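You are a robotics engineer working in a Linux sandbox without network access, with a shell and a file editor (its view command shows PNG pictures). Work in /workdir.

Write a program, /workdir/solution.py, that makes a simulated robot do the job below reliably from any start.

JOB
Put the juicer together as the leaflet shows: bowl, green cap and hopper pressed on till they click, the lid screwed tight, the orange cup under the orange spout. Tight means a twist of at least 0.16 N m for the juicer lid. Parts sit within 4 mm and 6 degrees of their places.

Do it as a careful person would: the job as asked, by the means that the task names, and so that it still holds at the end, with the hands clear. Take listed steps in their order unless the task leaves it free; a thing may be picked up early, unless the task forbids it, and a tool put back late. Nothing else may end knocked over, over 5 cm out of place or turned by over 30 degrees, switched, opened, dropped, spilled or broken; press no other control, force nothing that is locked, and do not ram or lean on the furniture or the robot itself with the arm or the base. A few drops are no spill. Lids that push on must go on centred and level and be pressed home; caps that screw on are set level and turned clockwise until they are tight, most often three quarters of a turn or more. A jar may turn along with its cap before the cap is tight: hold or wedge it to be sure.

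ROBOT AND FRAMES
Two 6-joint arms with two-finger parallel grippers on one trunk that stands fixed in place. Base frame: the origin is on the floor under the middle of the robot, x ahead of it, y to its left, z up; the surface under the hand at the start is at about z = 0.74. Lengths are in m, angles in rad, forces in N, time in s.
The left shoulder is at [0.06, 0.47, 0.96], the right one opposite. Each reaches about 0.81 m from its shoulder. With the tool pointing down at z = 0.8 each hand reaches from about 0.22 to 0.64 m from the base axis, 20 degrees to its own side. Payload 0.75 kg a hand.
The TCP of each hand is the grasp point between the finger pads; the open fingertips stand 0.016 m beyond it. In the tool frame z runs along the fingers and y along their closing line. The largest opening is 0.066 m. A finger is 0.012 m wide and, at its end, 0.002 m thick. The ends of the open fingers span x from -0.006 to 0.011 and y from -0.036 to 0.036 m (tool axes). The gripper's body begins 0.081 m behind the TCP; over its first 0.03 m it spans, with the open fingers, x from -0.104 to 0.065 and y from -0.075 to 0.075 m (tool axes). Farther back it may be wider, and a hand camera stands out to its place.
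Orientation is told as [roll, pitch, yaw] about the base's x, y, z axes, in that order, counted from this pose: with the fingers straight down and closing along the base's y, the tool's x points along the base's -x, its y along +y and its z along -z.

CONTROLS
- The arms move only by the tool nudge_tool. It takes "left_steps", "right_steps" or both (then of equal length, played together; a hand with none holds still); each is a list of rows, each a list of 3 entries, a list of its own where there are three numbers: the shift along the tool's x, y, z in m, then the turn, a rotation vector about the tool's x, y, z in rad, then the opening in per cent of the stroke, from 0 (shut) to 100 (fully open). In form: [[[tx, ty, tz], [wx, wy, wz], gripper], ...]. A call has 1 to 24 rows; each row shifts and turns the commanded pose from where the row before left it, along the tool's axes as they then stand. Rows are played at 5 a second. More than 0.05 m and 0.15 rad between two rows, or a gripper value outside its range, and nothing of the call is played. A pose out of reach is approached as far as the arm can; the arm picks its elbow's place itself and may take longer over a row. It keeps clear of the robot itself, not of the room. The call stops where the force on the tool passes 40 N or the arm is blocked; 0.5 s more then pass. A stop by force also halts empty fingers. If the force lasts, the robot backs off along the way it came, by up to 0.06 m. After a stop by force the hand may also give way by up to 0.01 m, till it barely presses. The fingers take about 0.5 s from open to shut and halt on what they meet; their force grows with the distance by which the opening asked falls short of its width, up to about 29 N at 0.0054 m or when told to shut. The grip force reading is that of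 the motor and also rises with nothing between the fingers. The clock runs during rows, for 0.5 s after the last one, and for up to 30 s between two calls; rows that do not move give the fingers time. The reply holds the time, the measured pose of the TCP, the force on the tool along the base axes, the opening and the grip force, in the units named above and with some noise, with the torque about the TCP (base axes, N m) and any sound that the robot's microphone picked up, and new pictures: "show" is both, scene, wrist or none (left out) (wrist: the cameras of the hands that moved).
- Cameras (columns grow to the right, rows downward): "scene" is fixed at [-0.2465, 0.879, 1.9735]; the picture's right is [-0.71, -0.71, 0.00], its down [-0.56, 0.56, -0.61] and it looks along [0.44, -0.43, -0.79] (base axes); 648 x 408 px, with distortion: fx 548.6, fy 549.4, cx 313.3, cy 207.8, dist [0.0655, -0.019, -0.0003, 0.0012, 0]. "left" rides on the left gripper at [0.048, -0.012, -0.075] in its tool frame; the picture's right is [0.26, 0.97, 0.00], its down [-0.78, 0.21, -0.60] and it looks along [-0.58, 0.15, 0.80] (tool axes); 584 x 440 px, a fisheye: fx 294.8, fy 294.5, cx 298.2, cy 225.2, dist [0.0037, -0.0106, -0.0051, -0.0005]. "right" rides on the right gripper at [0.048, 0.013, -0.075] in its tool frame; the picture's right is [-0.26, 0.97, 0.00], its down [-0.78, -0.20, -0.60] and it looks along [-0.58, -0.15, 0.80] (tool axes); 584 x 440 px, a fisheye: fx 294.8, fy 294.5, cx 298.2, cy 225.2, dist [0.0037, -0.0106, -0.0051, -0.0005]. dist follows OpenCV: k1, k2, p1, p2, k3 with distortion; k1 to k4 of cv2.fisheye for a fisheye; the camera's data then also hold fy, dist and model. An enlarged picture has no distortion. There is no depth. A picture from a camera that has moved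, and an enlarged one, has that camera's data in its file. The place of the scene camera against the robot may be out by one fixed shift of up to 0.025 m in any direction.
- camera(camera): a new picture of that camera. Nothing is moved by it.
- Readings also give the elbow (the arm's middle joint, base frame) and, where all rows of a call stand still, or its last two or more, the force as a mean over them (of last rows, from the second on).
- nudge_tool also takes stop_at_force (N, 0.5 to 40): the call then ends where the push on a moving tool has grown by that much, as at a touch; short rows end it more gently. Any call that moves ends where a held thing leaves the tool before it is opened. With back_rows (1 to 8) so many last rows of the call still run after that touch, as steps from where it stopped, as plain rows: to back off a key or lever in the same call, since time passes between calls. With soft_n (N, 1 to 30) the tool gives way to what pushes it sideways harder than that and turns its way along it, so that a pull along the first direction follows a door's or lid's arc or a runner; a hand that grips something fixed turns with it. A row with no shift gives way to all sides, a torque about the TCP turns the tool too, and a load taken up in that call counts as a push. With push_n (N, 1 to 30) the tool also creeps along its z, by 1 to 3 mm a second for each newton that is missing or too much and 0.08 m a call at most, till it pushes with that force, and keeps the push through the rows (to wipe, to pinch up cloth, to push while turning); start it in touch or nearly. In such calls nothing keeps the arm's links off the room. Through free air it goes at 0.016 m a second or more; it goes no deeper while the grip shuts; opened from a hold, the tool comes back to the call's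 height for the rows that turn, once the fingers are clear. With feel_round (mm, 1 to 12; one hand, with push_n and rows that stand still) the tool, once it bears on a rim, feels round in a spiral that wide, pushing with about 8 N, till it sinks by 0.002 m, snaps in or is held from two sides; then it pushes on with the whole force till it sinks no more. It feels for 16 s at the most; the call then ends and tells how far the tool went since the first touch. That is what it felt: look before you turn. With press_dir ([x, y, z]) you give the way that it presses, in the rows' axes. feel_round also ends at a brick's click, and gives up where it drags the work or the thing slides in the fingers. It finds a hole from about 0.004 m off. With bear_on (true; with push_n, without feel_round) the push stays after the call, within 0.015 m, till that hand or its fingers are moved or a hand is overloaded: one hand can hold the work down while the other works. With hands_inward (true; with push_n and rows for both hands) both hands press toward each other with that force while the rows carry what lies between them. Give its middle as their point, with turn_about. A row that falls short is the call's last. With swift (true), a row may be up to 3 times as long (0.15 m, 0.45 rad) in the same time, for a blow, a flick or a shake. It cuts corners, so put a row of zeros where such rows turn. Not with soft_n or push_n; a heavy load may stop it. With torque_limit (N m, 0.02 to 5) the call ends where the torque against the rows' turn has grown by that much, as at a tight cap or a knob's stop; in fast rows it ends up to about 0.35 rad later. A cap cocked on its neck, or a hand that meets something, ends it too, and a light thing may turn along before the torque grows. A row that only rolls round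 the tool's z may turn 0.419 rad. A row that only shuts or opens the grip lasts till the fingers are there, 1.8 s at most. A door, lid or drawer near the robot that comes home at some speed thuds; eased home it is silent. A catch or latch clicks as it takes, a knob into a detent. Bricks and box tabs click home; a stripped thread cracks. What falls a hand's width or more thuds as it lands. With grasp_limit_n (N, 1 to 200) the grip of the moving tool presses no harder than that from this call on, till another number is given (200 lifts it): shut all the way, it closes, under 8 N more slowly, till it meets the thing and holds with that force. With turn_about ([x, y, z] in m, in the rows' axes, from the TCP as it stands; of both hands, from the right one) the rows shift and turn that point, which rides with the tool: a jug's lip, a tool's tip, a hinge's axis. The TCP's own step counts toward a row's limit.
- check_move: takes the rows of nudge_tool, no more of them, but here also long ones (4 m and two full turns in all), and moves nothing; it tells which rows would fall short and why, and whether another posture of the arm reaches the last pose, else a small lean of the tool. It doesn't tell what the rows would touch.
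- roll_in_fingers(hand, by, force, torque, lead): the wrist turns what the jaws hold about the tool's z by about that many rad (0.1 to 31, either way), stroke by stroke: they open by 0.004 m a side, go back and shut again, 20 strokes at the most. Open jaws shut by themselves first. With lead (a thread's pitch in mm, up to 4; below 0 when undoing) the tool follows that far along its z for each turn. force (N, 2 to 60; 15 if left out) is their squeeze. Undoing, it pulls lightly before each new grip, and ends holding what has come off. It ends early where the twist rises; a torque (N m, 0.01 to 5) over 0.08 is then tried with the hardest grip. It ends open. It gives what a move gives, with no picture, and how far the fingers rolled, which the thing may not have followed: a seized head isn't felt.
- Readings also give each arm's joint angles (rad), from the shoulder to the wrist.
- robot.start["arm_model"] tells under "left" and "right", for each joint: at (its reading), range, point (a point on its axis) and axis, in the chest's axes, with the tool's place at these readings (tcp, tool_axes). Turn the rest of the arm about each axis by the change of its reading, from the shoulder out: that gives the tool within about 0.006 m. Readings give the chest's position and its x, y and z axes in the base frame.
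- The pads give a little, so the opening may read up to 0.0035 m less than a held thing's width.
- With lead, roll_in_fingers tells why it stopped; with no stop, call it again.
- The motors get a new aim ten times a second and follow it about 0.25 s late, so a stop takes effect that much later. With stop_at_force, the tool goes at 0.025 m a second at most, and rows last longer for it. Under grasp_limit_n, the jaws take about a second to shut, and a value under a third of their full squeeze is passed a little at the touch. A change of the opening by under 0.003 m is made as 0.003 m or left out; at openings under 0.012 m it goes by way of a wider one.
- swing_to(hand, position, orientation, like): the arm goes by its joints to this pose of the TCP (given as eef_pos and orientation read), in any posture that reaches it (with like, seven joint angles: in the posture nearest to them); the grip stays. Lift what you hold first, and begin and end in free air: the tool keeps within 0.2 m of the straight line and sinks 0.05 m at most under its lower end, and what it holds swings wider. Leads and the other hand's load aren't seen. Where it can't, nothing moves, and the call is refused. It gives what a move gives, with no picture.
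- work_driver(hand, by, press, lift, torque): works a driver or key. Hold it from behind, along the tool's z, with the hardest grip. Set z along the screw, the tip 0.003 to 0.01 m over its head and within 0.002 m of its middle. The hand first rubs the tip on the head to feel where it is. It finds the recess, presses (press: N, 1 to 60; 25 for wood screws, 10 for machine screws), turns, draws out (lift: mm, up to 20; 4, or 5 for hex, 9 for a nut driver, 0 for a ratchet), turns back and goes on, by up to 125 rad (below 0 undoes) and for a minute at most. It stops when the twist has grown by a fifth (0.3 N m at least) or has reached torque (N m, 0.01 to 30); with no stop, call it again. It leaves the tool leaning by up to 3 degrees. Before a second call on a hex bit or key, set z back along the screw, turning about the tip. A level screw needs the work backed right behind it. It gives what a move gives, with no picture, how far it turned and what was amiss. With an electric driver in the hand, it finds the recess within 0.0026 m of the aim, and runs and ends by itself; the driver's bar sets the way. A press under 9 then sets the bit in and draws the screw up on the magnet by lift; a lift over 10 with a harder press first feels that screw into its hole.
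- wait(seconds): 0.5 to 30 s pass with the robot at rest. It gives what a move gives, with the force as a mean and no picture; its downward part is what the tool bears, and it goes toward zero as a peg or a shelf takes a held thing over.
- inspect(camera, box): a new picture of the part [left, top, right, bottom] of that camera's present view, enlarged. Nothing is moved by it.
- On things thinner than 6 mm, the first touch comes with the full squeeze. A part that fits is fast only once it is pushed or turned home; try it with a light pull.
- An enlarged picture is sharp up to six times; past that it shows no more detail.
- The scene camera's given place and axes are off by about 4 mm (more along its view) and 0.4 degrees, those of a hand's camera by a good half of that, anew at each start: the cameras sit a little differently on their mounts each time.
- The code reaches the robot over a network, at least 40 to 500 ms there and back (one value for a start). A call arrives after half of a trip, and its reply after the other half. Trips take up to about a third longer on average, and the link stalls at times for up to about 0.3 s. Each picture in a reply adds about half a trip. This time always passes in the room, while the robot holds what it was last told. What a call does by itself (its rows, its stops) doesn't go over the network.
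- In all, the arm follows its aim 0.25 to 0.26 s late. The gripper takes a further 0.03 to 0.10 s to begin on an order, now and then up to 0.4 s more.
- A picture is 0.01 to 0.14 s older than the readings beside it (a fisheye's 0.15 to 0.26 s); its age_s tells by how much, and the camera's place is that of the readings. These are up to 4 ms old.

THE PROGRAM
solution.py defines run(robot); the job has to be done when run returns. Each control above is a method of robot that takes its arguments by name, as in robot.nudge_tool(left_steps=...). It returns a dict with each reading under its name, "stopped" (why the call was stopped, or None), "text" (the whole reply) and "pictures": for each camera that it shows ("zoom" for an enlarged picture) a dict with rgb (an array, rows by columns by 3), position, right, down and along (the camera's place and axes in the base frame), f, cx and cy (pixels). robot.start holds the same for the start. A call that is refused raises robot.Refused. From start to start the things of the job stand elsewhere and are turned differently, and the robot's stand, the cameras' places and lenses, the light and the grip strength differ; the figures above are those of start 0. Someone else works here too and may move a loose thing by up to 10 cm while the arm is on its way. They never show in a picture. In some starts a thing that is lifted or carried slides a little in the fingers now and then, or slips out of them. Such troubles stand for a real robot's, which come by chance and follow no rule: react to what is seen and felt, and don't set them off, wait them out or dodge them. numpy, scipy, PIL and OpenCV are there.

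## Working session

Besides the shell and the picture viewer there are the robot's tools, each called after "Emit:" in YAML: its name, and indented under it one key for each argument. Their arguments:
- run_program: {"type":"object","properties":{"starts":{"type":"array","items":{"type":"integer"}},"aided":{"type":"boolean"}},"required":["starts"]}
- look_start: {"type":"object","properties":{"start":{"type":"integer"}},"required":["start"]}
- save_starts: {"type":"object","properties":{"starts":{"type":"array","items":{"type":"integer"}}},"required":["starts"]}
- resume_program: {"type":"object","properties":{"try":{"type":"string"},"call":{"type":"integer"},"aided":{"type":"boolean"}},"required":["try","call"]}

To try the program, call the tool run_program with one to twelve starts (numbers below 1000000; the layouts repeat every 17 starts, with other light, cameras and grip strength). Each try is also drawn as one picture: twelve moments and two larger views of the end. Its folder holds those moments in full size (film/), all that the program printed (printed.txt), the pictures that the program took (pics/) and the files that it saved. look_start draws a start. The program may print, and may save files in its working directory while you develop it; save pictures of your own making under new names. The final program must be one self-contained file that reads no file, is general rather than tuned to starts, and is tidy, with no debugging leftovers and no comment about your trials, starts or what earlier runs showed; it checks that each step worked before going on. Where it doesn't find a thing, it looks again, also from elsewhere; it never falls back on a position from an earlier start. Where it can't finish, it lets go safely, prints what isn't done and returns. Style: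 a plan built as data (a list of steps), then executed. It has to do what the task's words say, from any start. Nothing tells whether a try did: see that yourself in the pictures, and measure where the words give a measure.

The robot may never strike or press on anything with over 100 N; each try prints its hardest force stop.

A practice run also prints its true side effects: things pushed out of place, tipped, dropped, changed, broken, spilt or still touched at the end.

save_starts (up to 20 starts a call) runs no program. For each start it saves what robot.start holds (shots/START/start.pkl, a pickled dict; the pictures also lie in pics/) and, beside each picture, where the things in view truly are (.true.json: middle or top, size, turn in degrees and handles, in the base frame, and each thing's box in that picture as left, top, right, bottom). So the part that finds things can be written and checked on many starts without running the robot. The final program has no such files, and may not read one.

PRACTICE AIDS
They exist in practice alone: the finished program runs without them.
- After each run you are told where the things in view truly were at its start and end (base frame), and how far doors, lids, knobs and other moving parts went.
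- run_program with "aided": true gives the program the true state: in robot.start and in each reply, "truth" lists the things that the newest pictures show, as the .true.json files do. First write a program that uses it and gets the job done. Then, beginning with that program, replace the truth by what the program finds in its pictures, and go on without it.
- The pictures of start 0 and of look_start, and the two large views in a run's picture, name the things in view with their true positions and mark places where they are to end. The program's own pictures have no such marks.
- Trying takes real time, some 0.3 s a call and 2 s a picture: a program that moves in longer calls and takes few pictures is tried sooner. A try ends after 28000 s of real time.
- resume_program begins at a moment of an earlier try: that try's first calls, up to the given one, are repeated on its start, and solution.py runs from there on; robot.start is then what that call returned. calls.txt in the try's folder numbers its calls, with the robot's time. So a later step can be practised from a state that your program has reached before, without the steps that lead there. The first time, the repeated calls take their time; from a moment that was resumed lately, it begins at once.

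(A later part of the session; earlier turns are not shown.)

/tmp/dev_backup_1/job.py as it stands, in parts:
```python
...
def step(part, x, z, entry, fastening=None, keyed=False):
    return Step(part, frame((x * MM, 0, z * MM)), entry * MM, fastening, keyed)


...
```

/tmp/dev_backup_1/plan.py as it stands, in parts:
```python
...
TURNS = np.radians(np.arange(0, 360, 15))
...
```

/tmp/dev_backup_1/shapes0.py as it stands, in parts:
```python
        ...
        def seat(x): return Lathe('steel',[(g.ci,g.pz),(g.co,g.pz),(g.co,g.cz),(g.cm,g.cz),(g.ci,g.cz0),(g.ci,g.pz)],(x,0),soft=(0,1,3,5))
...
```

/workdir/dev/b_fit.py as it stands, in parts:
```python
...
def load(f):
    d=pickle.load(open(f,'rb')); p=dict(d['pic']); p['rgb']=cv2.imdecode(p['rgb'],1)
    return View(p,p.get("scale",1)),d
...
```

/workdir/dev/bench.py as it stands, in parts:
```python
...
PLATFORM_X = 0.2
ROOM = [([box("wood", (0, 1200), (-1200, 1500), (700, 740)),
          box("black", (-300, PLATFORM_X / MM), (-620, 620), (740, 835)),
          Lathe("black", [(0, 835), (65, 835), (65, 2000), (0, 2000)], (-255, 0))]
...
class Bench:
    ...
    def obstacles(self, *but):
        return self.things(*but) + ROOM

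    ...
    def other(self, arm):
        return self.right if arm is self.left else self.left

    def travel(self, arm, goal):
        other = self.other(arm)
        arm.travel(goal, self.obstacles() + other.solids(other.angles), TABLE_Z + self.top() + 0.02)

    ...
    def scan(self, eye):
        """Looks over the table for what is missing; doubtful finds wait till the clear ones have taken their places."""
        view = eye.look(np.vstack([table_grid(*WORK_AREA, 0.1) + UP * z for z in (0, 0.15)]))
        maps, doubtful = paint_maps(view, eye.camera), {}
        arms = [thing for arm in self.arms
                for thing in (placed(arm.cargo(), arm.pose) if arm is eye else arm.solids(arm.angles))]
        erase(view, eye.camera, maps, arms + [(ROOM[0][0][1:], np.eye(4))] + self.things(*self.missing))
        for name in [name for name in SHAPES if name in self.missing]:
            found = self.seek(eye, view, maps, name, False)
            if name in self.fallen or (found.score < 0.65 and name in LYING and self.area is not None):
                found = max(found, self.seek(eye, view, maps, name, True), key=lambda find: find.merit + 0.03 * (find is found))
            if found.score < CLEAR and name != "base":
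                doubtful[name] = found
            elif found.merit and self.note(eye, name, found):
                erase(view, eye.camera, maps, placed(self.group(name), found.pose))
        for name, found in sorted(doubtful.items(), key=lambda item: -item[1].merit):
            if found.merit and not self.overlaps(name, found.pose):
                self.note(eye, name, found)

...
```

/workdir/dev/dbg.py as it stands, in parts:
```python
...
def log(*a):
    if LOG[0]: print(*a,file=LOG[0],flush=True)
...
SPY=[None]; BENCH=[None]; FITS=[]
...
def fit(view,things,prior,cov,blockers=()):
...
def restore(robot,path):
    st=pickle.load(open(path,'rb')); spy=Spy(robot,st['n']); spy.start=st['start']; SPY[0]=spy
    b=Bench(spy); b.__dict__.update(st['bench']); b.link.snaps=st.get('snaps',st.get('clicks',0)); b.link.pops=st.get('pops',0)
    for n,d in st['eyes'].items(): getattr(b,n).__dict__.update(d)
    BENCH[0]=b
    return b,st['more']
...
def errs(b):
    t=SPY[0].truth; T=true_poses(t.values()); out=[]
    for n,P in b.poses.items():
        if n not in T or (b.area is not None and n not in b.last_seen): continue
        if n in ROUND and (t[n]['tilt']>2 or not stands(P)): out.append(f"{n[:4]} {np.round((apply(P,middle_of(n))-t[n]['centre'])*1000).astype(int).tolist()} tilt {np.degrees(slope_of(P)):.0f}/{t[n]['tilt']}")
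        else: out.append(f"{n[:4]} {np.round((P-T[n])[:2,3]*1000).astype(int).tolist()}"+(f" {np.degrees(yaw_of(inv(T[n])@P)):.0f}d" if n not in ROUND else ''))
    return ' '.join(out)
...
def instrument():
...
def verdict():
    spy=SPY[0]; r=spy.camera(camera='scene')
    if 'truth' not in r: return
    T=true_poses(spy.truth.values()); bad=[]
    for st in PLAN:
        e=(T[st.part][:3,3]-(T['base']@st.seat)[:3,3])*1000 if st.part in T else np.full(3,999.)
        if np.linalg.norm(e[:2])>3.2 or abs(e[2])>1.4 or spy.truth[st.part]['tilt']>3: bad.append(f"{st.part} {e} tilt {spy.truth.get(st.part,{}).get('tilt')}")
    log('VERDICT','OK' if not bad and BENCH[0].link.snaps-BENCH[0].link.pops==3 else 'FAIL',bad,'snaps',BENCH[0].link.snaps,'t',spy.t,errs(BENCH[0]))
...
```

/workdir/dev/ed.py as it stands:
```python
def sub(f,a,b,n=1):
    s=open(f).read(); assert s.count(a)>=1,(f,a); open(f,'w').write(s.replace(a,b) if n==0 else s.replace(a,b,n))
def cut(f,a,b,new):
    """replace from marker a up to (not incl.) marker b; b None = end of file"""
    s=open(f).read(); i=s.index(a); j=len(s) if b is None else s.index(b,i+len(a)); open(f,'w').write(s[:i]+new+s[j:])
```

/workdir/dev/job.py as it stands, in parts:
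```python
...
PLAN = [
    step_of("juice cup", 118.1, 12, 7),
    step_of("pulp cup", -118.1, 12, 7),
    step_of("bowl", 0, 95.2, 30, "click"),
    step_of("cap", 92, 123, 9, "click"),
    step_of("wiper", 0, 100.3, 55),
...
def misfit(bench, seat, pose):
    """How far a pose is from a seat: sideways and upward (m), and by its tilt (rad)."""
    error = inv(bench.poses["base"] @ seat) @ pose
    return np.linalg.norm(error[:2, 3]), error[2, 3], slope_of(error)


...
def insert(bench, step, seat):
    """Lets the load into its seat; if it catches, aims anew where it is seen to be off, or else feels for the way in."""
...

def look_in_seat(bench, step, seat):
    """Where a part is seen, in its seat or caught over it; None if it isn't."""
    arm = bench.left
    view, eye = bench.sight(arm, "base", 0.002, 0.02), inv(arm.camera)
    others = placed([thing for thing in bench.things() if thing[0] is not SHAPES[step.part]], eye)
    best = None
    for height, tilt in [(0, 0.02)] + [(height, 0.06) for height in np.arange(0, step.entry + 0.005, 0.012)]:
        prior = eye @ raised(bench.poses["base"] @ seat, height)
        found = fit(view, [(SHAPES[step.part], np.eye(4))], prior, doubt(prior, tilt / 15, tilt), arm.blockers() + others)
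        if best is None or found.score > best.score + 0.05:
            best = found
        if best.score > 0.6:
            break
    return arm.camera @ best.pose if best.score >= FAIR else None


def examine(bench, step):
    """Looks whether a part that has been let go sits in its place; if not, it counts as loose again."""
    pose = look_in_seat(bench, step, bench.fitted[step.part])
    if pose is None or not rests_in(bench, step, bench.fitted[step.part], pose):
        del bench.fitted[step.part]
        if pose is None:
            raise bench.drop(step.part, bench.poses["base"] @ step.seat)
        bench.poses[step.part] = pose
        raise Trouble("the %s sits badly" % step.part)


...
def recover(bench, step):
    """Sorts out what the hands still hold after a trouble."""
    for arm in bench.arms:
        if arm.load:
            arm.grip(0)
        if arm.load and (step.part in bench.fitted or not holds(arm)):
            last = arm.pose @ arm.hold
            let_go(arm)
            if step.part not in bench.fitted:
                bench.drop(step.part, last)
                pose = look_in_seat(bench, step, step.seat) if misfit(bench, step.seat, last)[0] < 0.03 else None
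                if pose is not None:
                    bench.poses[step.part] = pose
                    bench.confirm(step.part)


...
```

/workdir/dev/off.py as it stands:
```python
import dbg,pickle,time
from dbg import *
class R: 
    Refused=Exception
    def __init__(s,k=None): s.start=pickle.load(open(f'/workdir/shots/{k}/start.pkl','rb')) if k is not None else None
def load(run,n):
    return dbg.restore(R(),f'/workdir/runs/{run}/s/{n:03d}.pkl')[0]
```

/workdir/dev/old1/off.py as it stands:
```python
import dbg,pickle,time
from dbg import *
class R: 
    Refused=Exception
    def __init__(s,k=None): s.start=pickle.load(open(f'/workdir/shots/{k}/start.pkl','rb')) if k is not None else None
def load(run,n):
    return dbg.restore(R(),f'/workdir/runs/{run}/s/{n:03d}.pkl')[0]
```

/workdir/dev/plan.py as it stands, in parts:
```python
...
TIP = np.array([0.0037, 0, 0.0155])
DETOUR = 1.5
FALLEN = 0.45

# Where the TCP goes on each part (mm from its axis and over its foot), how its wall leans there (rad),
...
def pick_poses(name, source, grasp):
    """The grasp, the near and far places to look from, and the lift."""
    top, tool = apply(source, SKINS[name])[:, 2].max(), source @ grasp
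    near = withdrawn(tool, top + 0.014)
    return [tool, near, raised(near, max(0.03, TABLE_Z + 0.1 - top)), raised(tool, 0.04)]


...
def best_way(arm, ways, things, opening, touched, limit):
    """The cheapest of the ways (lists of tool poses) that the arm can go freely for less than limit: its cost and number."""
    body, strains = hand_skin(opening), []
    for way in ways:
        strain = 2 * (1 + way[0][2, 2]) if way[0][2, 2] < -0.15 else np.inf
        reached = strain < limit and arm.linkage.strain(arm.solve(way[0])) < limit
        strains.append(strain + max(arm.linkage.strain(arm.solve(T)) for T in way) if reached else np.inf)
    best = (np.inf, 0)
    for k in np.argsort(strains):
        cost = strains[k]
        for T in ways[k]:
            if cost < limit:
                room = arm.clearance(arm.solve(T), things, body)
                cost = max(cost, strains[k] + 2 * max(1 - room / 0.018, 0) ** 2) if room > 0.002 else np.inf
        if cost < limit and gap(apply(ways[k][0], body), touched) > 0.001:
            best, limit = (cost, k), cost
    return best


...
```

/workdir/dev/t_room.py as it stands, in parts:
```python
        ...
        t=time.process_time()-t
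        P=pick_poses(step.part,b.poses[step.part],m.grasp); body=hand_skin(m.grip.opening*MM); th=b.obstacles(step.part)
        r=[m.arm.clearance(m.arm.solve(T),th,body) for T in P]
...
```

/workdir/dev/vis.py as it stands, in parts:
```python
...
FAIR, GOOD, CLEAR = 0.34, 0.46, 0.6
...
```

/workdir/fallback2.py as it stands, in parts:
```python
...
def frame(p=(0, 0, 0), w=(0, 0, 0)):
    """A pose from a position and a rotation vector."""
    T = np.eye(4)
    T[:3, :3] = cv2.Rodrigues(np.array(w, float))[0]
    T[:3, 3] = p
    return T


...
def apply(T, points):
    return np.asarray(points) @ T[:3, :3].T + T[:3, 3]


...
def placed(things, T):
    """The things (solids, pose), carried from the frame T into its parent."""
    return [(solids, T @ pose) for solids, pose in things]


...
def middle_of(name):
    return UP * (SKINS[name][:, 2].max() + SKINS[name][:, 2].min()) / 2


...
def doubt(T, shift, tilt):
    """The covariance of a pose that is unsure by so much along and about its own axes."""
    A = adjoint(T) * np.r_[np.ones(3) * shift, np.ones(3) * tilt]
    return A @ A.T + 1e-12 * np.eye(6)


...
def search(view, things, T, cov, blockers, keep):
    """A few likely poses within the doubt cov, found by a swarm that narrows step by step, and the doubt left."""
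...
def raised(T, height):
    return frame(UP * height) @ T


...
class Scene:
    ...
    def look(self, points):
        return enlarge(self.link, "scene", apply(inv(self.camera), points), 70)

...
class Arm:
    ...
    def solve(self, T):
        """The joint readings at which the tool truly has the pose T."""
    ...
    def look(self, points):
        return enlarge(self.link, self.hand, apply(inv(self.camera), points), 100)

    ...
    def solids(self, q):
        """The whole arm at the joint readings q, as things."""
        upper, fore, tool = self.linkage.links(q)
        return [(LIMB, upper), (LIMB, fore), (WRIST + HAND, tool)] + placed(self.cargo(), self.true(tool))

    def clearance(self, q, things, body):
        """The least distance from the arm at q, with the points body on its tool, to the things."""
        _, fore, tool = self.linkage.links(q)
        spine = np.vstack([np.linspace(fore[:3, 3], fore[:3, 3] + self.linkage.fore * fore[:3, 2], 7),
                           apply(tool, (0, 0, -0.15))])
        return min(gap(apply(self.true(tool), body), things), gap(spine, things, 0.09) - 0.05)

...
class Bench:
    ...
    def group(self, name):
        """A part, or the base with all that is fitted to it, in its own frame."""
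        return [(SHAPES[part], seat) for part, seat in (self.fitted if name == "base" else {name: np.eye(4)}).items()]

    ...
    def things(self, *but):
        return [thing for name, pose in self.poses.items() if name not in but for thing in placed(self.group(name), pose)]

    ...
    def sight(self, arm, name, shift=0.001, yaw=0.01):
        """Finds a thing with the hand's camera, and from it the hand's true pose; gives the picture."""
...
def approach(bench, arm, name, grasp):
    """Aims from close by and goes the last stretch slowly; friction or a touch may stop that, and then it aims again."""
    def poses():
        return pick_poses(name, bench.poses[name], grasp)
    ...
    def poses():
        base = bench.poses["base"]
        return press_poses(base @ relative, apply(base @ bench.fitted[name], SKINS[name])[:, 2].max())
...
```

View /workdir/v/a.png

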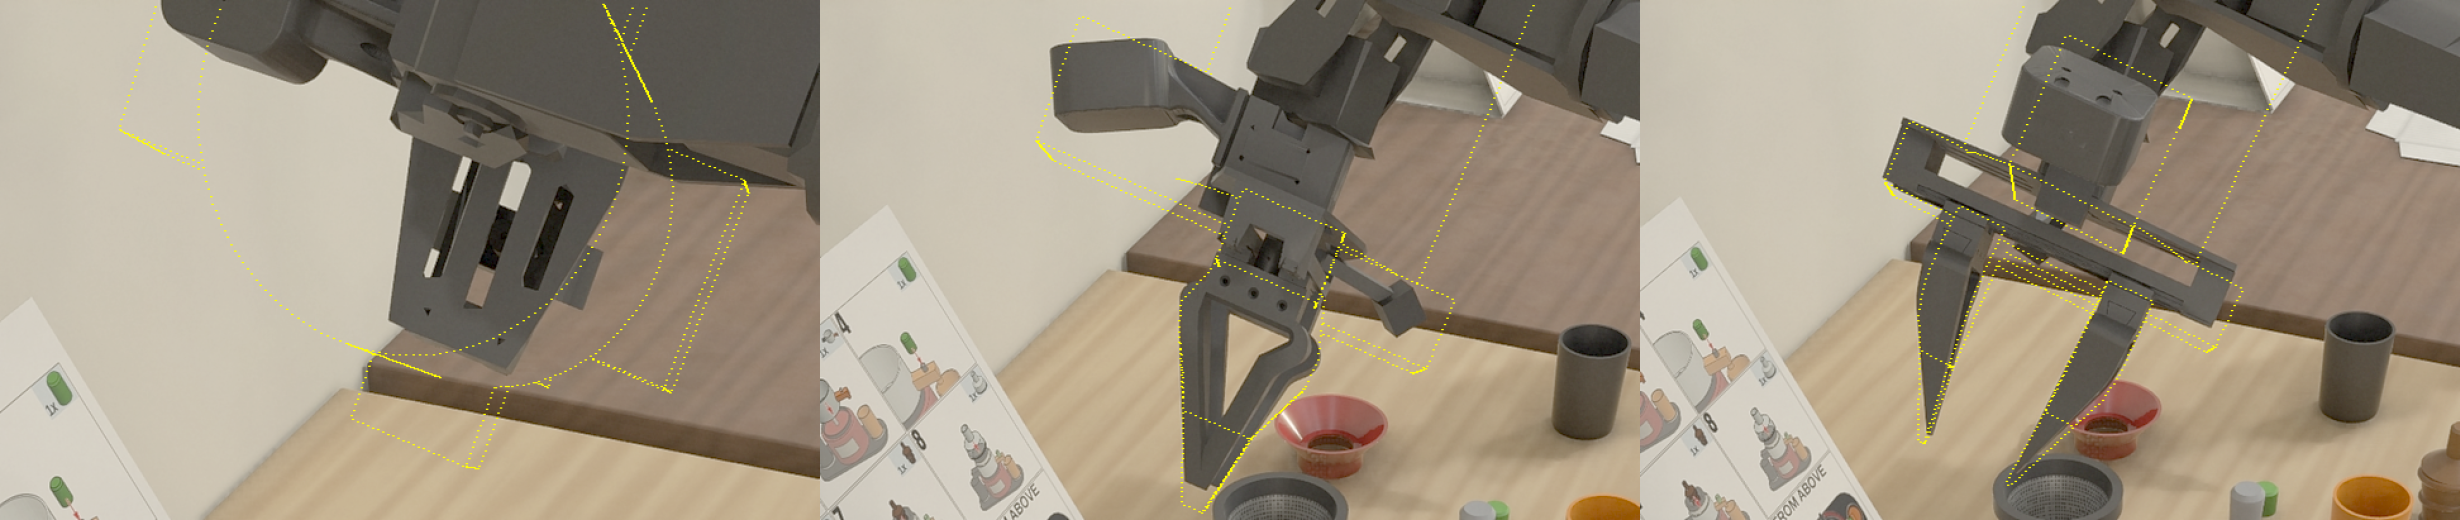

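```bash
cd /workdir/dev; cat ed.py; cp plan.py /tmp/plan_old.py; cp bench.py /tmp/bench_old.py; python - <<'E'
from ed import *
sub('bench.py','''ROOM = [([box("wood", (0, 1200), (-1200, 1500), (700, 740)),
          box("black", (-300, PLATFORM_X / MM), (-620, 620), (740, 835)),''','''TABLE = [([box("wood", (0, 1200), (-1200, 1500), (700, 740))], np.eye(4))]
ROOM = [([box("black", (-300, PLATFORM_X / MM), (-620, 620), (740, 835)),''')
sub('bench.py','self.obstacles() + other.solids(other.angles), TABLE_Z','self.obstacles() + TABLE + other.solids(other.angles), TABLE_Z')
sub('bench.py','arms + [(ROOM[0][0][1:], np.eye(4))] + self.things','arms + ROOM + self.things')
sub('plan.py','''        cost = strains[k]
        for T in ways[k]:
            if cost < limit:
                room = arm.clearance(arm.solve(T), things, body)
                cost = max(cost, strains[k] + 2 * max(1 - room / 0.018, 0) ** 2) if room > 0.002 else np.inf
''','''        cost, rooms = strains[k], np.full(2, ROOMY)
        for T in ways[k]:
            if cost < limit:
                q = arm.solve(T)
                rooms = np.minimum(rooms, [arm.clearance(q, group, body) for group in (things, TABLE)])
                cost = strains[k] + (1 - rooms / ROOMY) ** 2 @ (5, 2) if rooms.min() > 0.002 else np.inf
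''')
sub('plan.py','DETOUR = 1.5\n','DETOUR = 1.5\nROOMY = 0.018\n')
sub('plan.py','''"""The grasp, the near and far places to look from, and the lift."""''','''"""The grasp, the near and far places to look from, the lift, and the middle of the approach."""''')
sub('plan.py','raised(tool, 0.04)]','raised(tool, 0.04), (tool + near) / 2]')
E
sed -i 's/th=b.obstacles(step.part)/th=b.obstacles(step.part)/' t_room.py
export OMP_NUM_THREADS=1; (timeout 550 python t_room.py 0 b & timeout 550 python t_room.py 1 b; wait); python - <<'E'
import pickle,numpy as np
o=sum((pickle.load(open(f'/tmp/roomb_{k}.pkl','rb')) for k in (0,1)),[])
a=sum((pickle.load(open(f'/tmp/rooma_{k}.pkl','rb')) for k in (0,1)),[])
print(len(o),'cpu',np.mean([x[-1] for x in o]),max(x[-1] for x in o))
for p in dict.fromkeys(x[2] for x in o):
    s=[x for x in o if x[2]==p]; print(p,len(s),'pick',[float(v) for v in sorted(min(x[6],x[7]) for x in s)[:6]],'place',[float(v) for v in sorted(x[8] for x in s)[:4]],np.median([x[8] for x in s if x[4]]))
for x,y in zip(a,o):
    if x[3:5]!=y[3:5] or x[9]!=y[9]: print(*x,'->',*y[3:])
E
```

```text
def sub(f,a,b,n=1):
    s=open(f).read(); assert s.count(a)>=1,(f,a); open(f,'w').write(s.replace(a,b) if n==0 else s.replace(a,b,n))
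def cut(f,a,b,new):
    """replace from marker a up to (not incl.) marker b; b None = end of file"""
    s=open(f).read(); i=s.index(a); j=len(s) if b is None else s.index(b,i+len(a)); open(f,'w').write(s[:i]+new+s[j:])
217 cpu 1.7087557603686638 8.4
juice cup 19 pick [17.2, 17.9, 20.2, 20.6, 23.1, 33.7] place [18.6, 19.0, 20.2, 20.2] 25.2
pulp cup 29 pick [17.8, 18.4, 18.4, 19.7, 21.9, 23.4] place [15.4, 18.5, 20.2, 20.7] 26.2
bowl 15 pick [30.7, 37.5, 38.0, 39.4, 39.8, 40.0] place [19.3, 19.3, 19.3, 19.3] 27.2
cap 24 pick [3.5, 8.5, 9.8, 9.9, 11.1, 11.4] place [9.3, 9.3, 9.3, 9.3] 9.8
wiper 17 pick [40.0, 40.0, 40.0, 40.0, 40.0, 40.0] place [5.4, 5.4, 5.4, 5.4] 5.9
strainer 24 pick [7.6, 17.2, 21.5, 21.9, 23.0, 24.2] place [3.2, 3.4, 3.4, 3.5] 3.9
auger 17 pick [5.5, 13.1, 18.8, 20.1, 27.8, 28.9] place [13.9, 13.9, 13.9, 16.9] 17.1
lid 17 pick [40.0, 40.0, 40.0, 40.0, 40.0, 40.0] place [30.8, 30.8, 30.8, 30.8] 30.8
hopper 34 pick [2.6, 8.7, 9.6, 10.2, 14.3, 15.9] place [14.2, 14.2, 14.2, 14.2] 15.2
pusher 21 pick [16.7, 17.6, 21.2, 21.8, 23.9, 24.9] place [15.3, 15.7, 16.1, 16.1] 16.1
050_start63 200 cap left True 5.04 4.8 9.3 5.4 36 2.3 -> right False 5.88 28.0 33.2 40.0 0 4.1
050_start67 397 hopper left True 1.95 12.2 8.6 15.2 41 0.2 -> left True 2.43 18.2 18.2 14.2 42 1.2
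051_start69 150 cap left True 5.12 2.5 2.5 9.1 36 2.3 -> right False 5.87 38.1 39.5 40.0 0 3.7
051_start69 191 cap left True 4.72 4.8 4.9 9.1 36 2.1 -> right False 5.87 40.0 40.0 40.0 0 3.6
051_start73 254 strainer left True 1.84 29.1 25.2 3.5 17 0.8 -> left True 3.77 25.1 24.2 3.9 12 4.9
051_start75 222 strainer left True 2.75 36.3 40.0 3.2 27 2.6 -> right False 4.78 40.0 40.0 40.0 12 8.0
050_start62 235 strainer left True 2.47 25.2 27.2 3.2 27 1.0 -> left True 4.49 40.0 40.0 3.5 17 7.5
050_start64 130 cap left True 1.62 5.8 9.8 9.8 0 0.4 -> left True 3.11 18.9 18.6 9.8 12 2.2
050_start64 315 hopper left True 1.85 8.0 8.0 15.2 41 0.3 -> left True 2.17 22.4 18.5 14.2 42 1.1
050_start66 502 hopper left True 2.01 7.3 7.3 15.2 41 0.4 -> left True 3.02 12.3 10.2 14.2 42 2.0
051_start70 211 cap left True 2.12 3.5 6.8 9.8 12 1.1 -> left True 4.33 9.9 10.9 9.8 0 3.1
```

```bash
cd /workdir/dev; python - <<'E'
from off import *
o=sum((pickle.load(open(f'/tmp/roomb_{k}.pkl','rb')) for k in (0,1)),[])
for x in o:
    if min(x[6],x[7])<10:
        b=load(x[0],x[1]); P=b.poses[x[2]]
        near=sorted((round(float(np.linalg.norm((T-P)[:2,3]))*1000),n) for n,T in b.poses.items() if n!=x[2])[:2]
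        print(*x,P[:3,3]*1000,near)
E
```

```text
050_start58 283 auger left True 3.67 6.3 5.5 13.9 24 0.9 [579.6 116.6 740. ] [(156, 'base'), (165, 'leaflet')]
050_start58 416 hopper left True 5.03 3.0 2.6 15.2 41 3.6 [380.3 -59.2 740. ] [(217, 'pusher'), (268, 'base')]
051_start73 269 strainer left True 4.99 7.8 7.6 3.9 12 7.8 [471.6 298.9 841.5] [(6, 'base'), (269, 'auger')]
050_start66 198 cap right False 12.86 8.5 8.5 9.3 0 5.6 [279.2 -98.9 740. ] [(65, 'auger'), (182, 'pusher')]
050_start66 259 cap right False 12.51 9.8 9.8 9.3 0 5.1 [280.5 -97.2 740. ] [(63, 'auger'), (182, 'pusher')]
050_start66 279 cap left True 6.68 3.5 5.7 9.8 12 4.5 [ 278.8 -100.5  740. ] [(66, 'auger'), (181, 'pusher')]
051_start70 211 cap left True 4.33 9.9 10.9 9.8 0 3.1 [271. 176. 740.] [(148, 'base'), (153, 'pusher')]
051_start70 442 hopper left True 3.74 8.9 8.7 14.2 42 2.7 [ 281.  -161.5  740. ] [(190, 'pusher'), (285, 'base')]
051_start74 358 hopper left True 2.3 13.7 9.6 15.2 41 1.1 [282.7 -57.9 740. ] [(100, 'pusher'), (287, 'base')]
```

```bash
cd /workdir/runs/051_start73; awk '/== strainer call 254/,/== strainer call 3[0-9][0-9]/' log.txt | grep -v "seek strainer\|review" | cut -c1-190 | head -60
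```

```text
== strainer call 254 t=455.8
  plan_route [254 t=455.8] cpu 0.8 left cost 1.84 direct True tilt 17 target [477.8 297.1 840.3] 0
   [256] sight strainer 0.85 n=414 d=[5.5 7.5 0.3] [0.6 0.  0.1]
   [259] sight strainer 0.78 n=589 d=[0.1 0.7 0.2] [ 0.2 -0.1  0. ]
   [264] check_hold strainer 0.76 n=532 d=[-0.3 -0.6  1. ] [-1.6  3.   1.4]
  pick [264 t=474.9] cpu 1.4 w 0.009 f 32.8
== strainer call 264 t=474.9
  plan_route [264 t=474.9] cpu 0.0 left cost 1.46 direct True tilt 18 target [477.8 297.1 840.3] 0
  vantage [264 t=474.9] cpu 0.0 0.62 shift [ 0. -0.]
!! TROUBLE strainer the strainer is not in the fingers
   TRUTH strainer [0.456, 0.277, 0.956] -> [0.471, 0.292, 0.941] yaw 82.0->96.0 tilt 67
   [269] sight base 0.55 n=2555 d=[ 8.2 -6.2 -5.4] [-0.4 -0.5 -0.8]
   [269] look_in_seat strainer 0.39 n=344 d=[ 0.9 -5.4  0.5] [5.  0.7 0. ]
   [269] look_in_seat strainer 0.46 n=347 d=[-1.6 -6.2  1.2] [4.6 2.5 0.1]
   [269] look_in_seat strainer 0.44 n=365 d=[-0.5 -6.7 -9.2] [4.6 1.9 0.1]
   [269] look_in_seat strainer 0.42 n=360 d=[ -3.  -15.5 -20.5] [-3.5  2.5  0.1]
  recover [269 t=484.6] cpu 1.6 
== strainer call 269 t=484.6
  plan_route [269 t=484.6] cpu 2.4 left cost 2.18 direct True tilt 12 target [477.7 297.  840.3] 0
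   [271] sight strainer 0.40 n=397 d=[-27.9   4.8 -12.5] [-2.7 -2.3  0.2]
!! TROUBLE strainer the strainer is not where it was
  recover [271 t=493.6] cpu 0.0 
== strainer call 271 t=493.6
  seek [279 t=499.4] cpu 2.3 strainer False merit 0.00 score 0.00 share 0.00
  seek [285 t=499.4] cpu 3.9 strainer True merit 0.00 score 0.00 share 0.00
  scan [285 t=499.4] cpu 6.3 missing ['strainer'] stra [-3, 5, -57] tilt 5/67
   [287] sight base 0.56 n=2224 d=[2.8 2.2 3.4] [ 0.1 -0.2  0.6]
  seek [288 t=518.8] cpu 0.3 strainer False merit 0.00 score 0.00 share 0.00
  seek [291 t=518.8] cpu 4.9 strainer True merit 0.29 score 0.73 share 0.64
  scan [291 t=518.8] cpu 5.3 missing ['strainer'] stra [149, 63, -167] tilt 84/67
   TRUTH strainer [0.471, 0.292, 0.941] -> [0.592, 0.028, 0.789] yaw 96.0->180.0 tilt 89
   [292 t=530.0] {} heard: thud
   TRUTH strainer [0.592, 0.028, 0.789] -> [0.535, 0.053, 0.777] yaw 180.0->-103.0 tilt 72
   [293] sight lid 0.71 n=1096 d=[0.7 3.6 0.9] [0.1 0.1 0. ]
   TRUTH strainer [0.535, 0.053, 0.777] -> [0.543, 0.052, 0.776] yaw -103.0->-134.0 tilt 73
  seek [294 t=530.0] cpu 0.3 strainer False merit 0.00 score 0.00 share 0.00
  seek [295 t=530.0] cpu 3.6 strainer True merit 0.00 score 0.00 share 0.00
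  scan [295 t=530.0] cpu 4.0 missing ['strainer'] stra [77, 303, -2] tilt 84/73
  seek [304 t=543.8] cpu 2.3 strainer False merit 0.00 score 0.00 share 0.00
  seek [310 t=543.8] cpu 4.3 strainer True merit 0.23 score 0.74 share 0.53
  scan [310 t=543.8] cpu 6.8 missing ['strainer'] stra [1, -6, -2] tilt 72/73
   [312] sight auger 0.59 n=320 d=[-9.2  3.1 -2. ] [-0.3  0.2 -0.8]
  seek [316 t=563.8] cpu 1.6 strainer False merit 0.00 score 0.00 share 0.00
  seek [321 t=563.8] cpu 5.9 strainer True merit 0.31 score 0.62 share 1.00
  scan [321 t=563.8] cpu 7.7 missing [] stra [4, -4, 0] tilt 73/73
== strainer call 321 t=563.8
```

```bash
cd /workdir/runs; ls -d 0[2-5]*_start* | sed 's/_start.*//' | uniq -c | tr '\n' ' '; echo; for d in 03[0-9]_start* 04*_start* 05[01]_start*; do if ! grep -q STAGED $d/log.txt 2>/dev/null; then grep -A6 "TROUBLE.*not in the fingers" $d/log.txt 2>/dev/null | grep -E "TRUTH" | head -2 | sed "s/^/$d/" | cut -c1-140; fi; done; cat /workdir/dev/slips.py | head -30
```

```text
      1 020       1 021       1 022       1 023       1 024       1 025       1 026       1 027       4 028       1 029       1 030       6 031       1 032       1 033       3 034       5 035       4 036       2 037       2 038       1 039       3 040       6 041       4 042       1 043       1 044       1 045       6 046       1 047       1 048       6 049       7 050       8 051       6 052       1 053 
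039_start31   TRUTH auger [0.282, -0.045, 0.816] -> [0.277, -0.046, 0.787] yaw -24.0->-25.0 tilt 0
051_start73   TRUTH strainer [0.456, 0.277, 0.956] -> [0.471, 0.292, 0.941] yaw 82.0->96.0 tilt 67
import re,sys,glob,os
for d in sorted(sys.argv[1:]):
    if not os.path.exists(d+'/log.txt'): continue
    L=open(d+'/log.txt').read().split('\n')
    part=None; blocks=[]; 
    for l in L:
        m=re.match(r'== (.*) call (\d+)',l)
        if m: blocks.append([m[1],m[2],[]])
        elif blocks: blocks[-1][2].append(l)
    for i,(p,c,ls) in enumerate(blocks):
        if p not in os.environ.get('P','strainer,wiper').split(','): continue
        t='\n'.join(ls)
        if 'pick [' in t and re.search(r'pick \[.*w 0.0[012]',t) or ('not in the fingers' in t and 'direct' in t and not re.search('offer|vantage',t) and 'sight '+p in t):
            pr=re.search(r'plan_route.* (\w+) cost ([\d.]+) direct (\w+) tilt (\d+)',t)
            w=re.search(r'pick \[.*(w [\d.]+ f [\d.]+)',t)
            ch=[re.sub(r'.*check_hold \w+ ','',l) for l in ls if 'check_hold' in l]
            nx='\n'.join(blocks[i+1][2]) if i+1<len(blocks) else ''
            ch2=[re.sub(r'.*check_hold \w+ ','',l) for l in nx.split('\n') if 'check_hold' in l]
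            tr=re.findall(r'TROUBLE (.*)',t+nx)
            f=lambda s: re.sub(r'\s+',' ',re.sub(r' n=\d+','',s))
            print(d[:11],p[:3],c,pr and pr.groups()[::3],w and w[1],'|',f(ch[0]) if ch else '','|',f(ch2[0]) if ch2 else '',[x[-28:] for x in tr][:1])
```

```bash
cd /workdir/runs; n=0; for d in 03[0-9]_start* 04*_start* 05[01]_start*; do if [ -f $d/log.txt ] && ! grep -q STAGED $d/log.txt && grep -q "== juice cup" $d/log.txt; then n=$((n+1)); python - $d <<'E'
import re,sys
L=open(sys.argv[1]+'/log.txt').read().split('\n'); blocks=[]
for l in L:
    if l.startswith('== '): blocks.append([l])
    elif blocks: blocks[-1].append(l)
for i,b in enumerate(blocks):
    t='\n'.join(b)
    m=re.search(r'TROUBLE (.*?) the .*(not in the fingers)|TROUBLE (.*?) the \w+ arm was.*(left the|slipp|held)',t)
    if m:
        ph='pick' if 'sight '+(m[1] or m[3]) in t else 'insert' if 'offer' in t else 'carry' if 'vantage' in t else 'relay'
        nxt='\n'.join(sum(blocks[i:i+2],[]))
        print(sys.argv[1],m[1] or m[3],ph,m[2] or m[4],(re.findall(r'TRUTH.*-> (\[.*\]) .*(tilt \d+)',nxt) or [''])[0], 'thud' in nxt)
E
fi; done; echo $n
```

```text
031_start6 strainer pick left the ('[0.515, 0.012, 0.783]', 'tilt 0') False
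035_start10 wiper carry left the  False
035_start10 wiper pick left the  False
035_start10 strainer pick left the  False
035_start10 strainer relay left the ('[0.265, 0.158, 0.786]', 'tilt 0') False
035_start12 auger relay left the  False
039_start31 juice cup pick not in the fingers ('[0.282, -0.045, 0.816]', 'tilt 5') False
039_start31 juice cup relay left the  False
041_start33 strainer relay left the  True
041_start37 wiper carry left the  False
041_start37 wiper carry left the  False
041_start44 strainer carry left the  False
046_start54 juice cup pick not in the fingers  False
046_start54 juice cup pick not in the fingers  False
046_start54 juice cup pick not in the fingers  False
046_start54 juice cup pick not in the fingers  False
046_start54 juice cup pick not in the fingers  False
046_start54 juice cup pick not in the fingers  False
046_start54 juice cup pick not in the fingers  False
046_start54 juice cup pick not in the fingers  False
046_start54 juice cup pick not in the fingers  False
046_start54 juice cup pick not in the fingers  False
046_start56 pulp cup pick not in the fingers ('[0.404, 0.023, 0.784]', 'tilt 13') False
047_start54 juice cup pick not in the fingers  False
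050_start58 lid pick left the  False
050_start63 pulp cup carry left the  False
051_start69 cap pick not in the fingers ('[0.448, 0.02, 0.788]', 'tilt 11') False
051_start71 hopper relay left the  True
051_start73 strainer carry not in the fingers ('[0.471, 0.292, 0.941]', 'tilt 67') False
051_start73 strainer carry left the  False
50
```

```bash
cd /workdir/dev; sed -n 263,272p ../runs/051_start73/calls.txt; python - <<'E'
from ed import *
cut('job.py','def look_in_seat','def examine','''def perches(bench, step):
    """The poses in which a part might lie across the top of the juicer."""
    poses = []
    for w in [(tilt * np.cos(a), tilt * np.sin(a), 0) for tilt in (0.45, 0.9, 1.35) for a in TURNS[::2]]:
        pose = frame((step.seat[0, 3], 0, bench.top() + 0.07), w) @ frame(-middle_of(step.part))
        while gap(apply(pose, SKINS[step.part]), bench.group("base")) > 0.002 and pose[2, 3] > 0:
            pose = raised(pose, -0.003)
        poses.append(bench.poses["base"] @ pose)
    return poses


def look_on_juicer(bench, step, seat, slipped=False):
    """Where a part is seen: in its seat, caught over it or, if it has slipped, lying across; None if it isn't."""
    arm, name = bench.left, step.part
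    view, eye = bench.sight(arm, "base", 0.002, 0.02), inv(arm.camera)
    blockers = arm.blockers() + placed([thing for thing in bench.things() if thing[0] is not SHAPES[name]], eye)
    best = None
    for height, tilt in [(0, 0.02)] + [(height, 0.06) for height in np.arange(0, step.entry + 0.005, 0.012)]:
        prior = eye @ raised(bench.poses["base"] @ seat, height)
        found = fit(view, [(SHAPES[name], np.eye(4))], prior, doubt(prior, tilt / 15, tilt), blockers)
        if best is None or found.score > best.score + 0.05:
            best = found
        if best.score > CLEAR:
            break
    if slipped and best.score <= CLEAR:
        poses = perches(bench, step)
        view = arm.look(np.vstack([apply(pose, SKINS[name]) for pose in poses]))
        for prior in eye @ poses:
            found = fit(view, [(SHAPES[name], np.eye(4))], prior, doubt(prior @ frame(middle_of(name)), 0.007, 0.15), blockers)
            if found.score > max(best.score + 0.05, 0.52):
                best = found
    return arm.camera @ best.pose if best.score >= FAIR else None


''')
sub('job.py','pose = look_in_seat(bench, step, bench.fitted[step.part])','pose = look_on_juicer(bench, step, bench.fitted[step.part])')
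sub('job.py','''                pose = look_in_seat(bench, step, step.seat) if misfit(bench, step.seat, last)[0] < 0.03 else None
''','''                over_seat = arm is bench.left and misfit(bench, step.seat, last)[0] < 0.06
                pose = look_on_juicer(bench, step, step.seat, True) if over_seat else None
''')
E
cat > ../solution.py <<'E'
import sys; sys.path.insert(0,'/workdir/dev')
import dbg
from dbg import *
def run(robot):
    instrument(); b,more=restore(robot,'/workdir/runs/051_start73/s/264.pkl'); SPY[0].n=265
    b.left.reply=b.right.reply=SPY[0].wait(seconds=0.5)
    k=[s.part for s in PLAN].index(more['part']); J.PLAN=PLAN[k:k+2]; J.Bench=lambda r: b
    J.recover(b,PLAN[k]); log(errs(b)); J.run(SPY[0]); verdict()
E
```

```text
263 474.9 s nudge_tool
264 475.4 s inspect
265 480.0 s nudge_tool
266 481.3 s nudge_tool
267 482.7 s nudge_tool
268 484.6 s nudge_tool
269 485.1 s inspect
270 493.6 s nudge_tool
271 494.0 s inspect
272 499.4 s nudge_tool
```

Emit:
resume_program:
  try: "051_start73"
  call: 265
  aided: true

```text
start 73: the program ran to its end; ended at 634 s after 85 calls; force stops 0; side effects: none; picture: runs/054_start73/film.png
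truly, at the start (base frame, m): juicer base middle [0.478, 0.297, 0.802], turned -92.0 degrees; juice cup middle [0.327, 0.181, 0.779], turned 43.0 degrees; pulp cup middle [0.464, -0.247, 0.779], turned 115.0 degrees; wiper frame middle [0.63, 0.726, 0.775], turned -92.0 degrees; juicer strainer middle [0.574, 0.053, 0.782], turned 15.0 degrees; juicer auger middle [0.463, 0.032, 0.787], turned -167.0 degrees; food pusher middle [0.41, -0.117, 0.786], turned 107.0 degrees; juicer bowl middle [0.432, 0.707, 0.77], turned 89.0 degrees; drip stop cap middle [0.343, 0.431, 0.751], turned 91.0 degrees; juicer lid middle [0.63, 0.561, 0.792], turned 99.0 degrees; juicer hopper middle [0.663, -0.136, 0.758], turned 137.0 degrees
truly, at the end (base frame, m): juicer base middle [0.478, 0.297, 0.802], turned -92.0 degrees; juice cup middle [0.473, 0.177, 0.791], turned 26.0 degrees; pulp cup middle [0.484, 0.414, 0.791], turned 107.0 degrees; wiper frame middle [0.479, 0.295, 0.875], turned 173.0 degrees; juicer strainer middle [0.478, 0.296, 0.883], turned 15.0 degrees; juicer auger middle [0.479, 0.296, 0.891], turned -140.0 degrees; food pusher middle [0.41, -0.117, 0.786], turned 107.0 degrees; juicer bowl middle [0.49, 0.293, 0.865], turned -92.0 degrees; drip stop cap middle [0.474, 0.205, 0.874], turned 9.0 degrees; juicer lid middle [0.63, 0.561, 0.792], turned 99.0 degrees; juicer hopper middle [0.663, -0.136, 0.758], turned 137.0 degrees
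strainer: the left arm was stopped in row 4 (left hand): the held thing left the tool
The juicer is put together.
```

```bash
cd /workdir/runs/054_start73; grep -c look_on log.txt; grep look_on log.txt | awk '{print $4}' | tr '\n' ' '; echo; grep -v "seek strainer\|review\|look_on" log.txt | cut -c1-190 | head -48
```

```text
4
0.84 0.83 0.84 0.77 
   [270] sight base 0.55 n=2533 d=[ 8.1 -5.8 -4.9] [-0.5 -0.4 -0.7]
  recover [270 t=486.1] cpu 0.8 
stra [0, 1, -1] tilt 0/0
== strainer call 270 t=486.1
  plan_route [270 t=486.1] cpu 7.3 left cost 6.21 direct True tilt 12 target [477.7 297.  840.3] 0
   [272] sight strainer 0.81 n=379 d=[ 0.6 -1.3  1.7] [-0.3 -0.3  0. ]
   [275] sight strainer 0.84 n=484 d=[-0.6 -0.2  0.8] [0.1 0.  0.1]
   [280] check_hold strainer 0.85 n=472 d=[-1.5 -0.7  0.1] [0.7 0.2 1.3]
  pick [280 t=510.0] cpu 1.7 w 0.0097 f 32.9
== strainer call 280 t=510.0
  plan_route [280 t=510.0] cpu 2.0 left cost 2.49 direct True tilt 12 target [477.7 297.  840.3] 0
  vantage [280 t=510.0] cpu 0.0 0.76 shift [0. 0.]
   [281 t=515.2] {} stopped in row 4 (left hand): the held thing left the tool; the commanded pose is now the measured one [-0.8, 0.5, -0.5]
!! TROUBLE strainer the left arm was stopped in row 4 (left hand): the held thing left the tool
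   [285] sight base 0.58 n=2530 d=[ 0.7  1.3 -1. ] [-0.   0.  -0.5]
  recover [285 t=520.1] cpu 0.8 
== strainer call 285 t=520.1
  plan_route [285 t=520.1] cpu 7.7 left cost 6.33 direct True tilt 12 target [477.8 297.  840.3] 0
   [287] sight strainer 0.85 n=340 d=[0.7 0.2 1.3] [ 0.1 -0.3  0. ]
   [290] sight strainer 0.88 n=454 d=[ 0.2 -0.4  0.1] [ 0.  -0.1 -0.1]
   [298] check_hold strainer 0.76 n=472 d=[ 0.6  1.3 -0.2] [-0.5 -0.7 -1.4]
  pick [298 t=548.4] cpu 1.7 w 0.0087 f 32.7
== strainer call 298 t=548.4
  plan_route [298 t=548.4] cpu 2.5 left cost 2.89 direct True tilt 12 target [477.8 297.  840.3] 0
  vantage [298 t=548.4] cpu 0.0 0.80 shift [0. 0.]
   [300] check_hold strainer 0.78 n=477 d=[ 0.9 -0.4 -0.4] [-0.4 -0.7 -0. ]
   [301] sight base 0.58 n=1828 d=[-1.7 -0.6 -1.6] [-0.1  0.7  0.5]
   [304] check_hold strainer 0.78 n=478 d=[ 1.9  0.8 -1.2] [ 0.4 -1.5 -0.2]
   [305] sight base 0.59 n=1759 d=[-1.2 -0.1 -0.6] [ 0.1 -0.   0.6]
  offer [311 t=568.9] cpu 1.8 REL strainer est [-0.9 -0.7 28.6] true [ 0.  -2.  28.7] tilt 0
  lower [312 t=571.2] cpu 0.0 {} F [0.9 0.3 3.1] w 0.008
   [313] check_hold strainer 0.73 n=471 d=[-0.6 -0.4  0.3] [-0.1  0.4  0.1]
  rests_in [313 t=571.2] cpu 0.0 True 0.6 REL strainer est [-0.5  0.9  2.7] true [ 0.  -2.   1.7] tilt 1
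   [316] sight base 0.61 n=1923 d=[-0.6 -0.8 -1.2] [-0.1  0.1  0. ]
  rests_in [316 t=575.9] cpu 0.0 True 0.3 REL strainer est [ 0.2 -0.4 -0. ] true [ 0.  -1.  -0.3] tilt 0
== strainer call 316 t=575.9
== auger call 316 t=575.9
  plan_route [316 t=575.9] cpu 0.0 left cost 0.29 direct True tilt 12 target [477.7 297.  844. ] 0
   [318] sight auger 0.66 n=309 d=[6.3 3.9 2.5] [-0.6 -1.2  0. ]
   [321] sight auger 0.70 n=370 d=[ 0.9 -0.7  1. ] [-0.2 -0.   0. ]
   [329] check_hold auger 0.66 n=308 d=[ 2.  -0.5  0.1] [-0.5 -0.7 -0.1]
   [330] check_hold auger 0.71 n=233 d=[ 2.  -0.6  0. ] [-0.6 -0.7 -0.3]
  pick [330 t=597.5] cpu 1.7 w 0.0189 f 32.9
== auger call 330 t=597.5
  plan_route [330 t=597.5] cpu 0.0 left cost 0.05 direct True tilt 12 target [477.7 297.  844. ] 0
  vantage [330 t=597.5] cpu 0.0 0.60 shift [0. 0.]
   [332] check_hold auger 0.76 n=313 d=[-0.6  0.3 -0.3] [ 0.3  0.5 -0. ]
   [333] sight base 0.60 n=1586 d=[ 7.5 -4.8 -0.4] [-1.1  0.2 -0.9]
```

```bash
cd /workdir; cat > solution.py <<'E'
import sys; sys.path.insert(0,'/workdir/dev')
import dbg
from dbg import *
def run(robot):
    instrument(); b,more=restore(robot,'/workdir/runs/051_start73/s/269.pkl')
    k=[s.part for s in PLAN].index(more['part']); J.PLAN=PLAN[k:k+1]; J.Bench=lambda r: b
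    t=time.process_time(); b.poses['strainer']=J.look_on_juicer(b,PLAN[k],PLAN[k].seat,True); log(errs(b),time.process_time()-t); J.run(SPY[0]); verdict()
E
```

```text
(no output)
```

Emit:
resume_program:
  try: "051_start73"
  call: 269
  aided: true

```text
start 73: the program ran to its end; ended at 565 s after 34 calls; force stops 0; side effects: none; picture: runs/055_start73/film.png
truly, at the start (base frame, m): juicer base middle [0.478, 0.297, 0.802], turned -92.0 degrees; juice cup middle [0.327, 0.181, 0.779], turned 43.0 degrees; pulp cup middle [0.464, -0.247, 0.779], turned 115.0 degrees; wiper frame middle [0.63, 0.726, 0.775], turned -92.0 degrees; juicer strainer middle [0.574, 0.053, 0.782], turned 15.0 degrees; juicer auger middle [0.463, 0.032, 0.787], turned -167.0 degrees; food pusher middle [0.41, -0.117, 0.786], turned 107.0 degrees; juicer bowl middle [0.432, 0.707, 0.77], turned 89.0 degrees; drip stop cap middle [0.343, 0.431, 0.751], turned 91.0 degrees; juicer lid middle [0.63, 0.561, 0.792], turned 99.0 degrees; juicer hopper middle [0.663, -0.136, 0.758], turned 137.0 degrees
truly, at the end (base frame, m): juicer base middle [0.478, 0.297, 0.802], turned -92.0 degrees; juice cup middle [0.473, 0.177, 0.791], turned 26.0 degrees; pulp cup middle [0.484, 0.414, 0.791], turned 107.0 degrees; wiper frame middle [0.477, 0.296, 0.875], turned 175.0 degrees; juicer strainer middle [0.48, 0.297, 0.883], turned 135.0 degrees; juicer auger middle [0.463, 0.032, 0.787], turned -167.0 degrees; food pusher middle [0.41, -0.117, 0.786], turned 107.0 degrees; juicer bowl middle [0.49, 0.293, 0.865], turned -92.0 degrees; drip stop cap middle [0.474, 0.205, 0.874], turned 9.0 degrees; juicer lid middle [0.63, 0.561, 0.792], turned 99.0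 degrees; juicer hopper middle [0.663, -0.136, 0.758], turned 137.0 degrees
The juicer is put together.
```

```bash
cd /workdir/runs/055_start73; grep -c look_on log.txt; grep look_on log.txt | awk '{print $4}' | tr '\n' ' '; echo; grep -v "seek strainer\|review\|look_on" log.txt | cut -c1-190 | head -48
```

```text
41
0.34 0.47 0.45 0.36 0.42 0.30 0.30 0.32 0.33 0.25 0.44 0.37 0.38 0.34 0.32 0.41 0.40 0.37 0.23 0.43 0.49 0.19 0.44 0.31 0.47 0.29 0.29 0.37 0.30 0.24 0.27 0.31 0.36 0.27 0.24 0.64 0.64 0.23 0.31 0.30 0.87 
   [270] sight base 0.61 n=1825 d=[-0.2 -0.3 -0.1] [-0.1  0.1  0.1]
stra [0, 1, -2] tilt 68/67 18.848434139
== strainer call 271 t=0
  plan_route [271 t=0] cpu 0.6 left cost 2.05 direct False tilt 38 target [400. 560. 740.] 0
   [273] sight strainer 0.79 n=478 d=[ 9.3 -4.9  8.7] [ 0.5  0.6 -0.7]
   [276] sight strainer 0.81 n=600 d=[0.4 0.6 0.5] [ 0.2 -0.1  0.2]
   [282] check_hold strainer 0.84 n=356 d=[-5.7  5.9 -0.9] [ 5.2  4.9 -0.2]
  pick [282 t=525.9] cpu 1.9 w 0.0102 f 33.1
== strainer call 282 t=525.9
  plan_route [282 t=525.9] cpu 3.3 left cost 3.87 direct True tilt 31 target [477.8 297.  840.3] 0
  vantage [282 t=525.9] cpu 0.0 0.35 shift [-0. -0.]
   [284] check_hold strainer 0.87 n=365 d=[-0.7  0.1 -0.5] [0.  0.6 0.1]
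   [285] sight base 0.56 n=762 d=[ -6.2 -11.1 -12.5] [-0.6  0.   0.3]
   [288] check_hold strainer 0.88 n=366 d=[-0.2 -0.1 -0.1] [-0.   0.1  0. ]
   [289] sight base 0.56 n=893 d=[-2.2  0.5 -1.7] [-0.4 -0.2  1. ]
  offer [296 t=550.8] cpu 2.0 REL strainer est [-0.  -0.4 28.9] true [ 0.   1.  27.7] tilt 1
  lower [297 t=553.4] cpu 0.0 {} F [-0.7 -2.  14. ] w 0.0101
   [298] check_hold strainer 0.86 n=366 d=[-0.3 -0.2 -0.1] [-0.1  0.3 -0. ]
  rests_in [298 t=553.4] cpu 0.0 True 0.5 REL strainer est [-0.5 -0.3  0.7] true [0.  0.  0.7] tilt 0
   [301] sight base 0.56 n=1793 d=[ 0.9 -0.5  1.1] [-0.1  0.2 -0.1]
  rests_in [301 t=558.1] cpu 0.0 True 0.3 REL strainer est [ 1.8  0.2 -0.8] true [ 2.   0.  -0.3] tilt 0
== strainer call 301 t=558.1
VERDICT FAIL ['auger [ -15. -265. -104.] tilt 0', 'lid [ 152.   264.  -145.2] tilt 0', 'hopper [ 185.  -433.  -238.2] tilt 0', 'pusher [ -68.  -414.  -208.2] tilt 0'] snaps 2 t 564.3 
```

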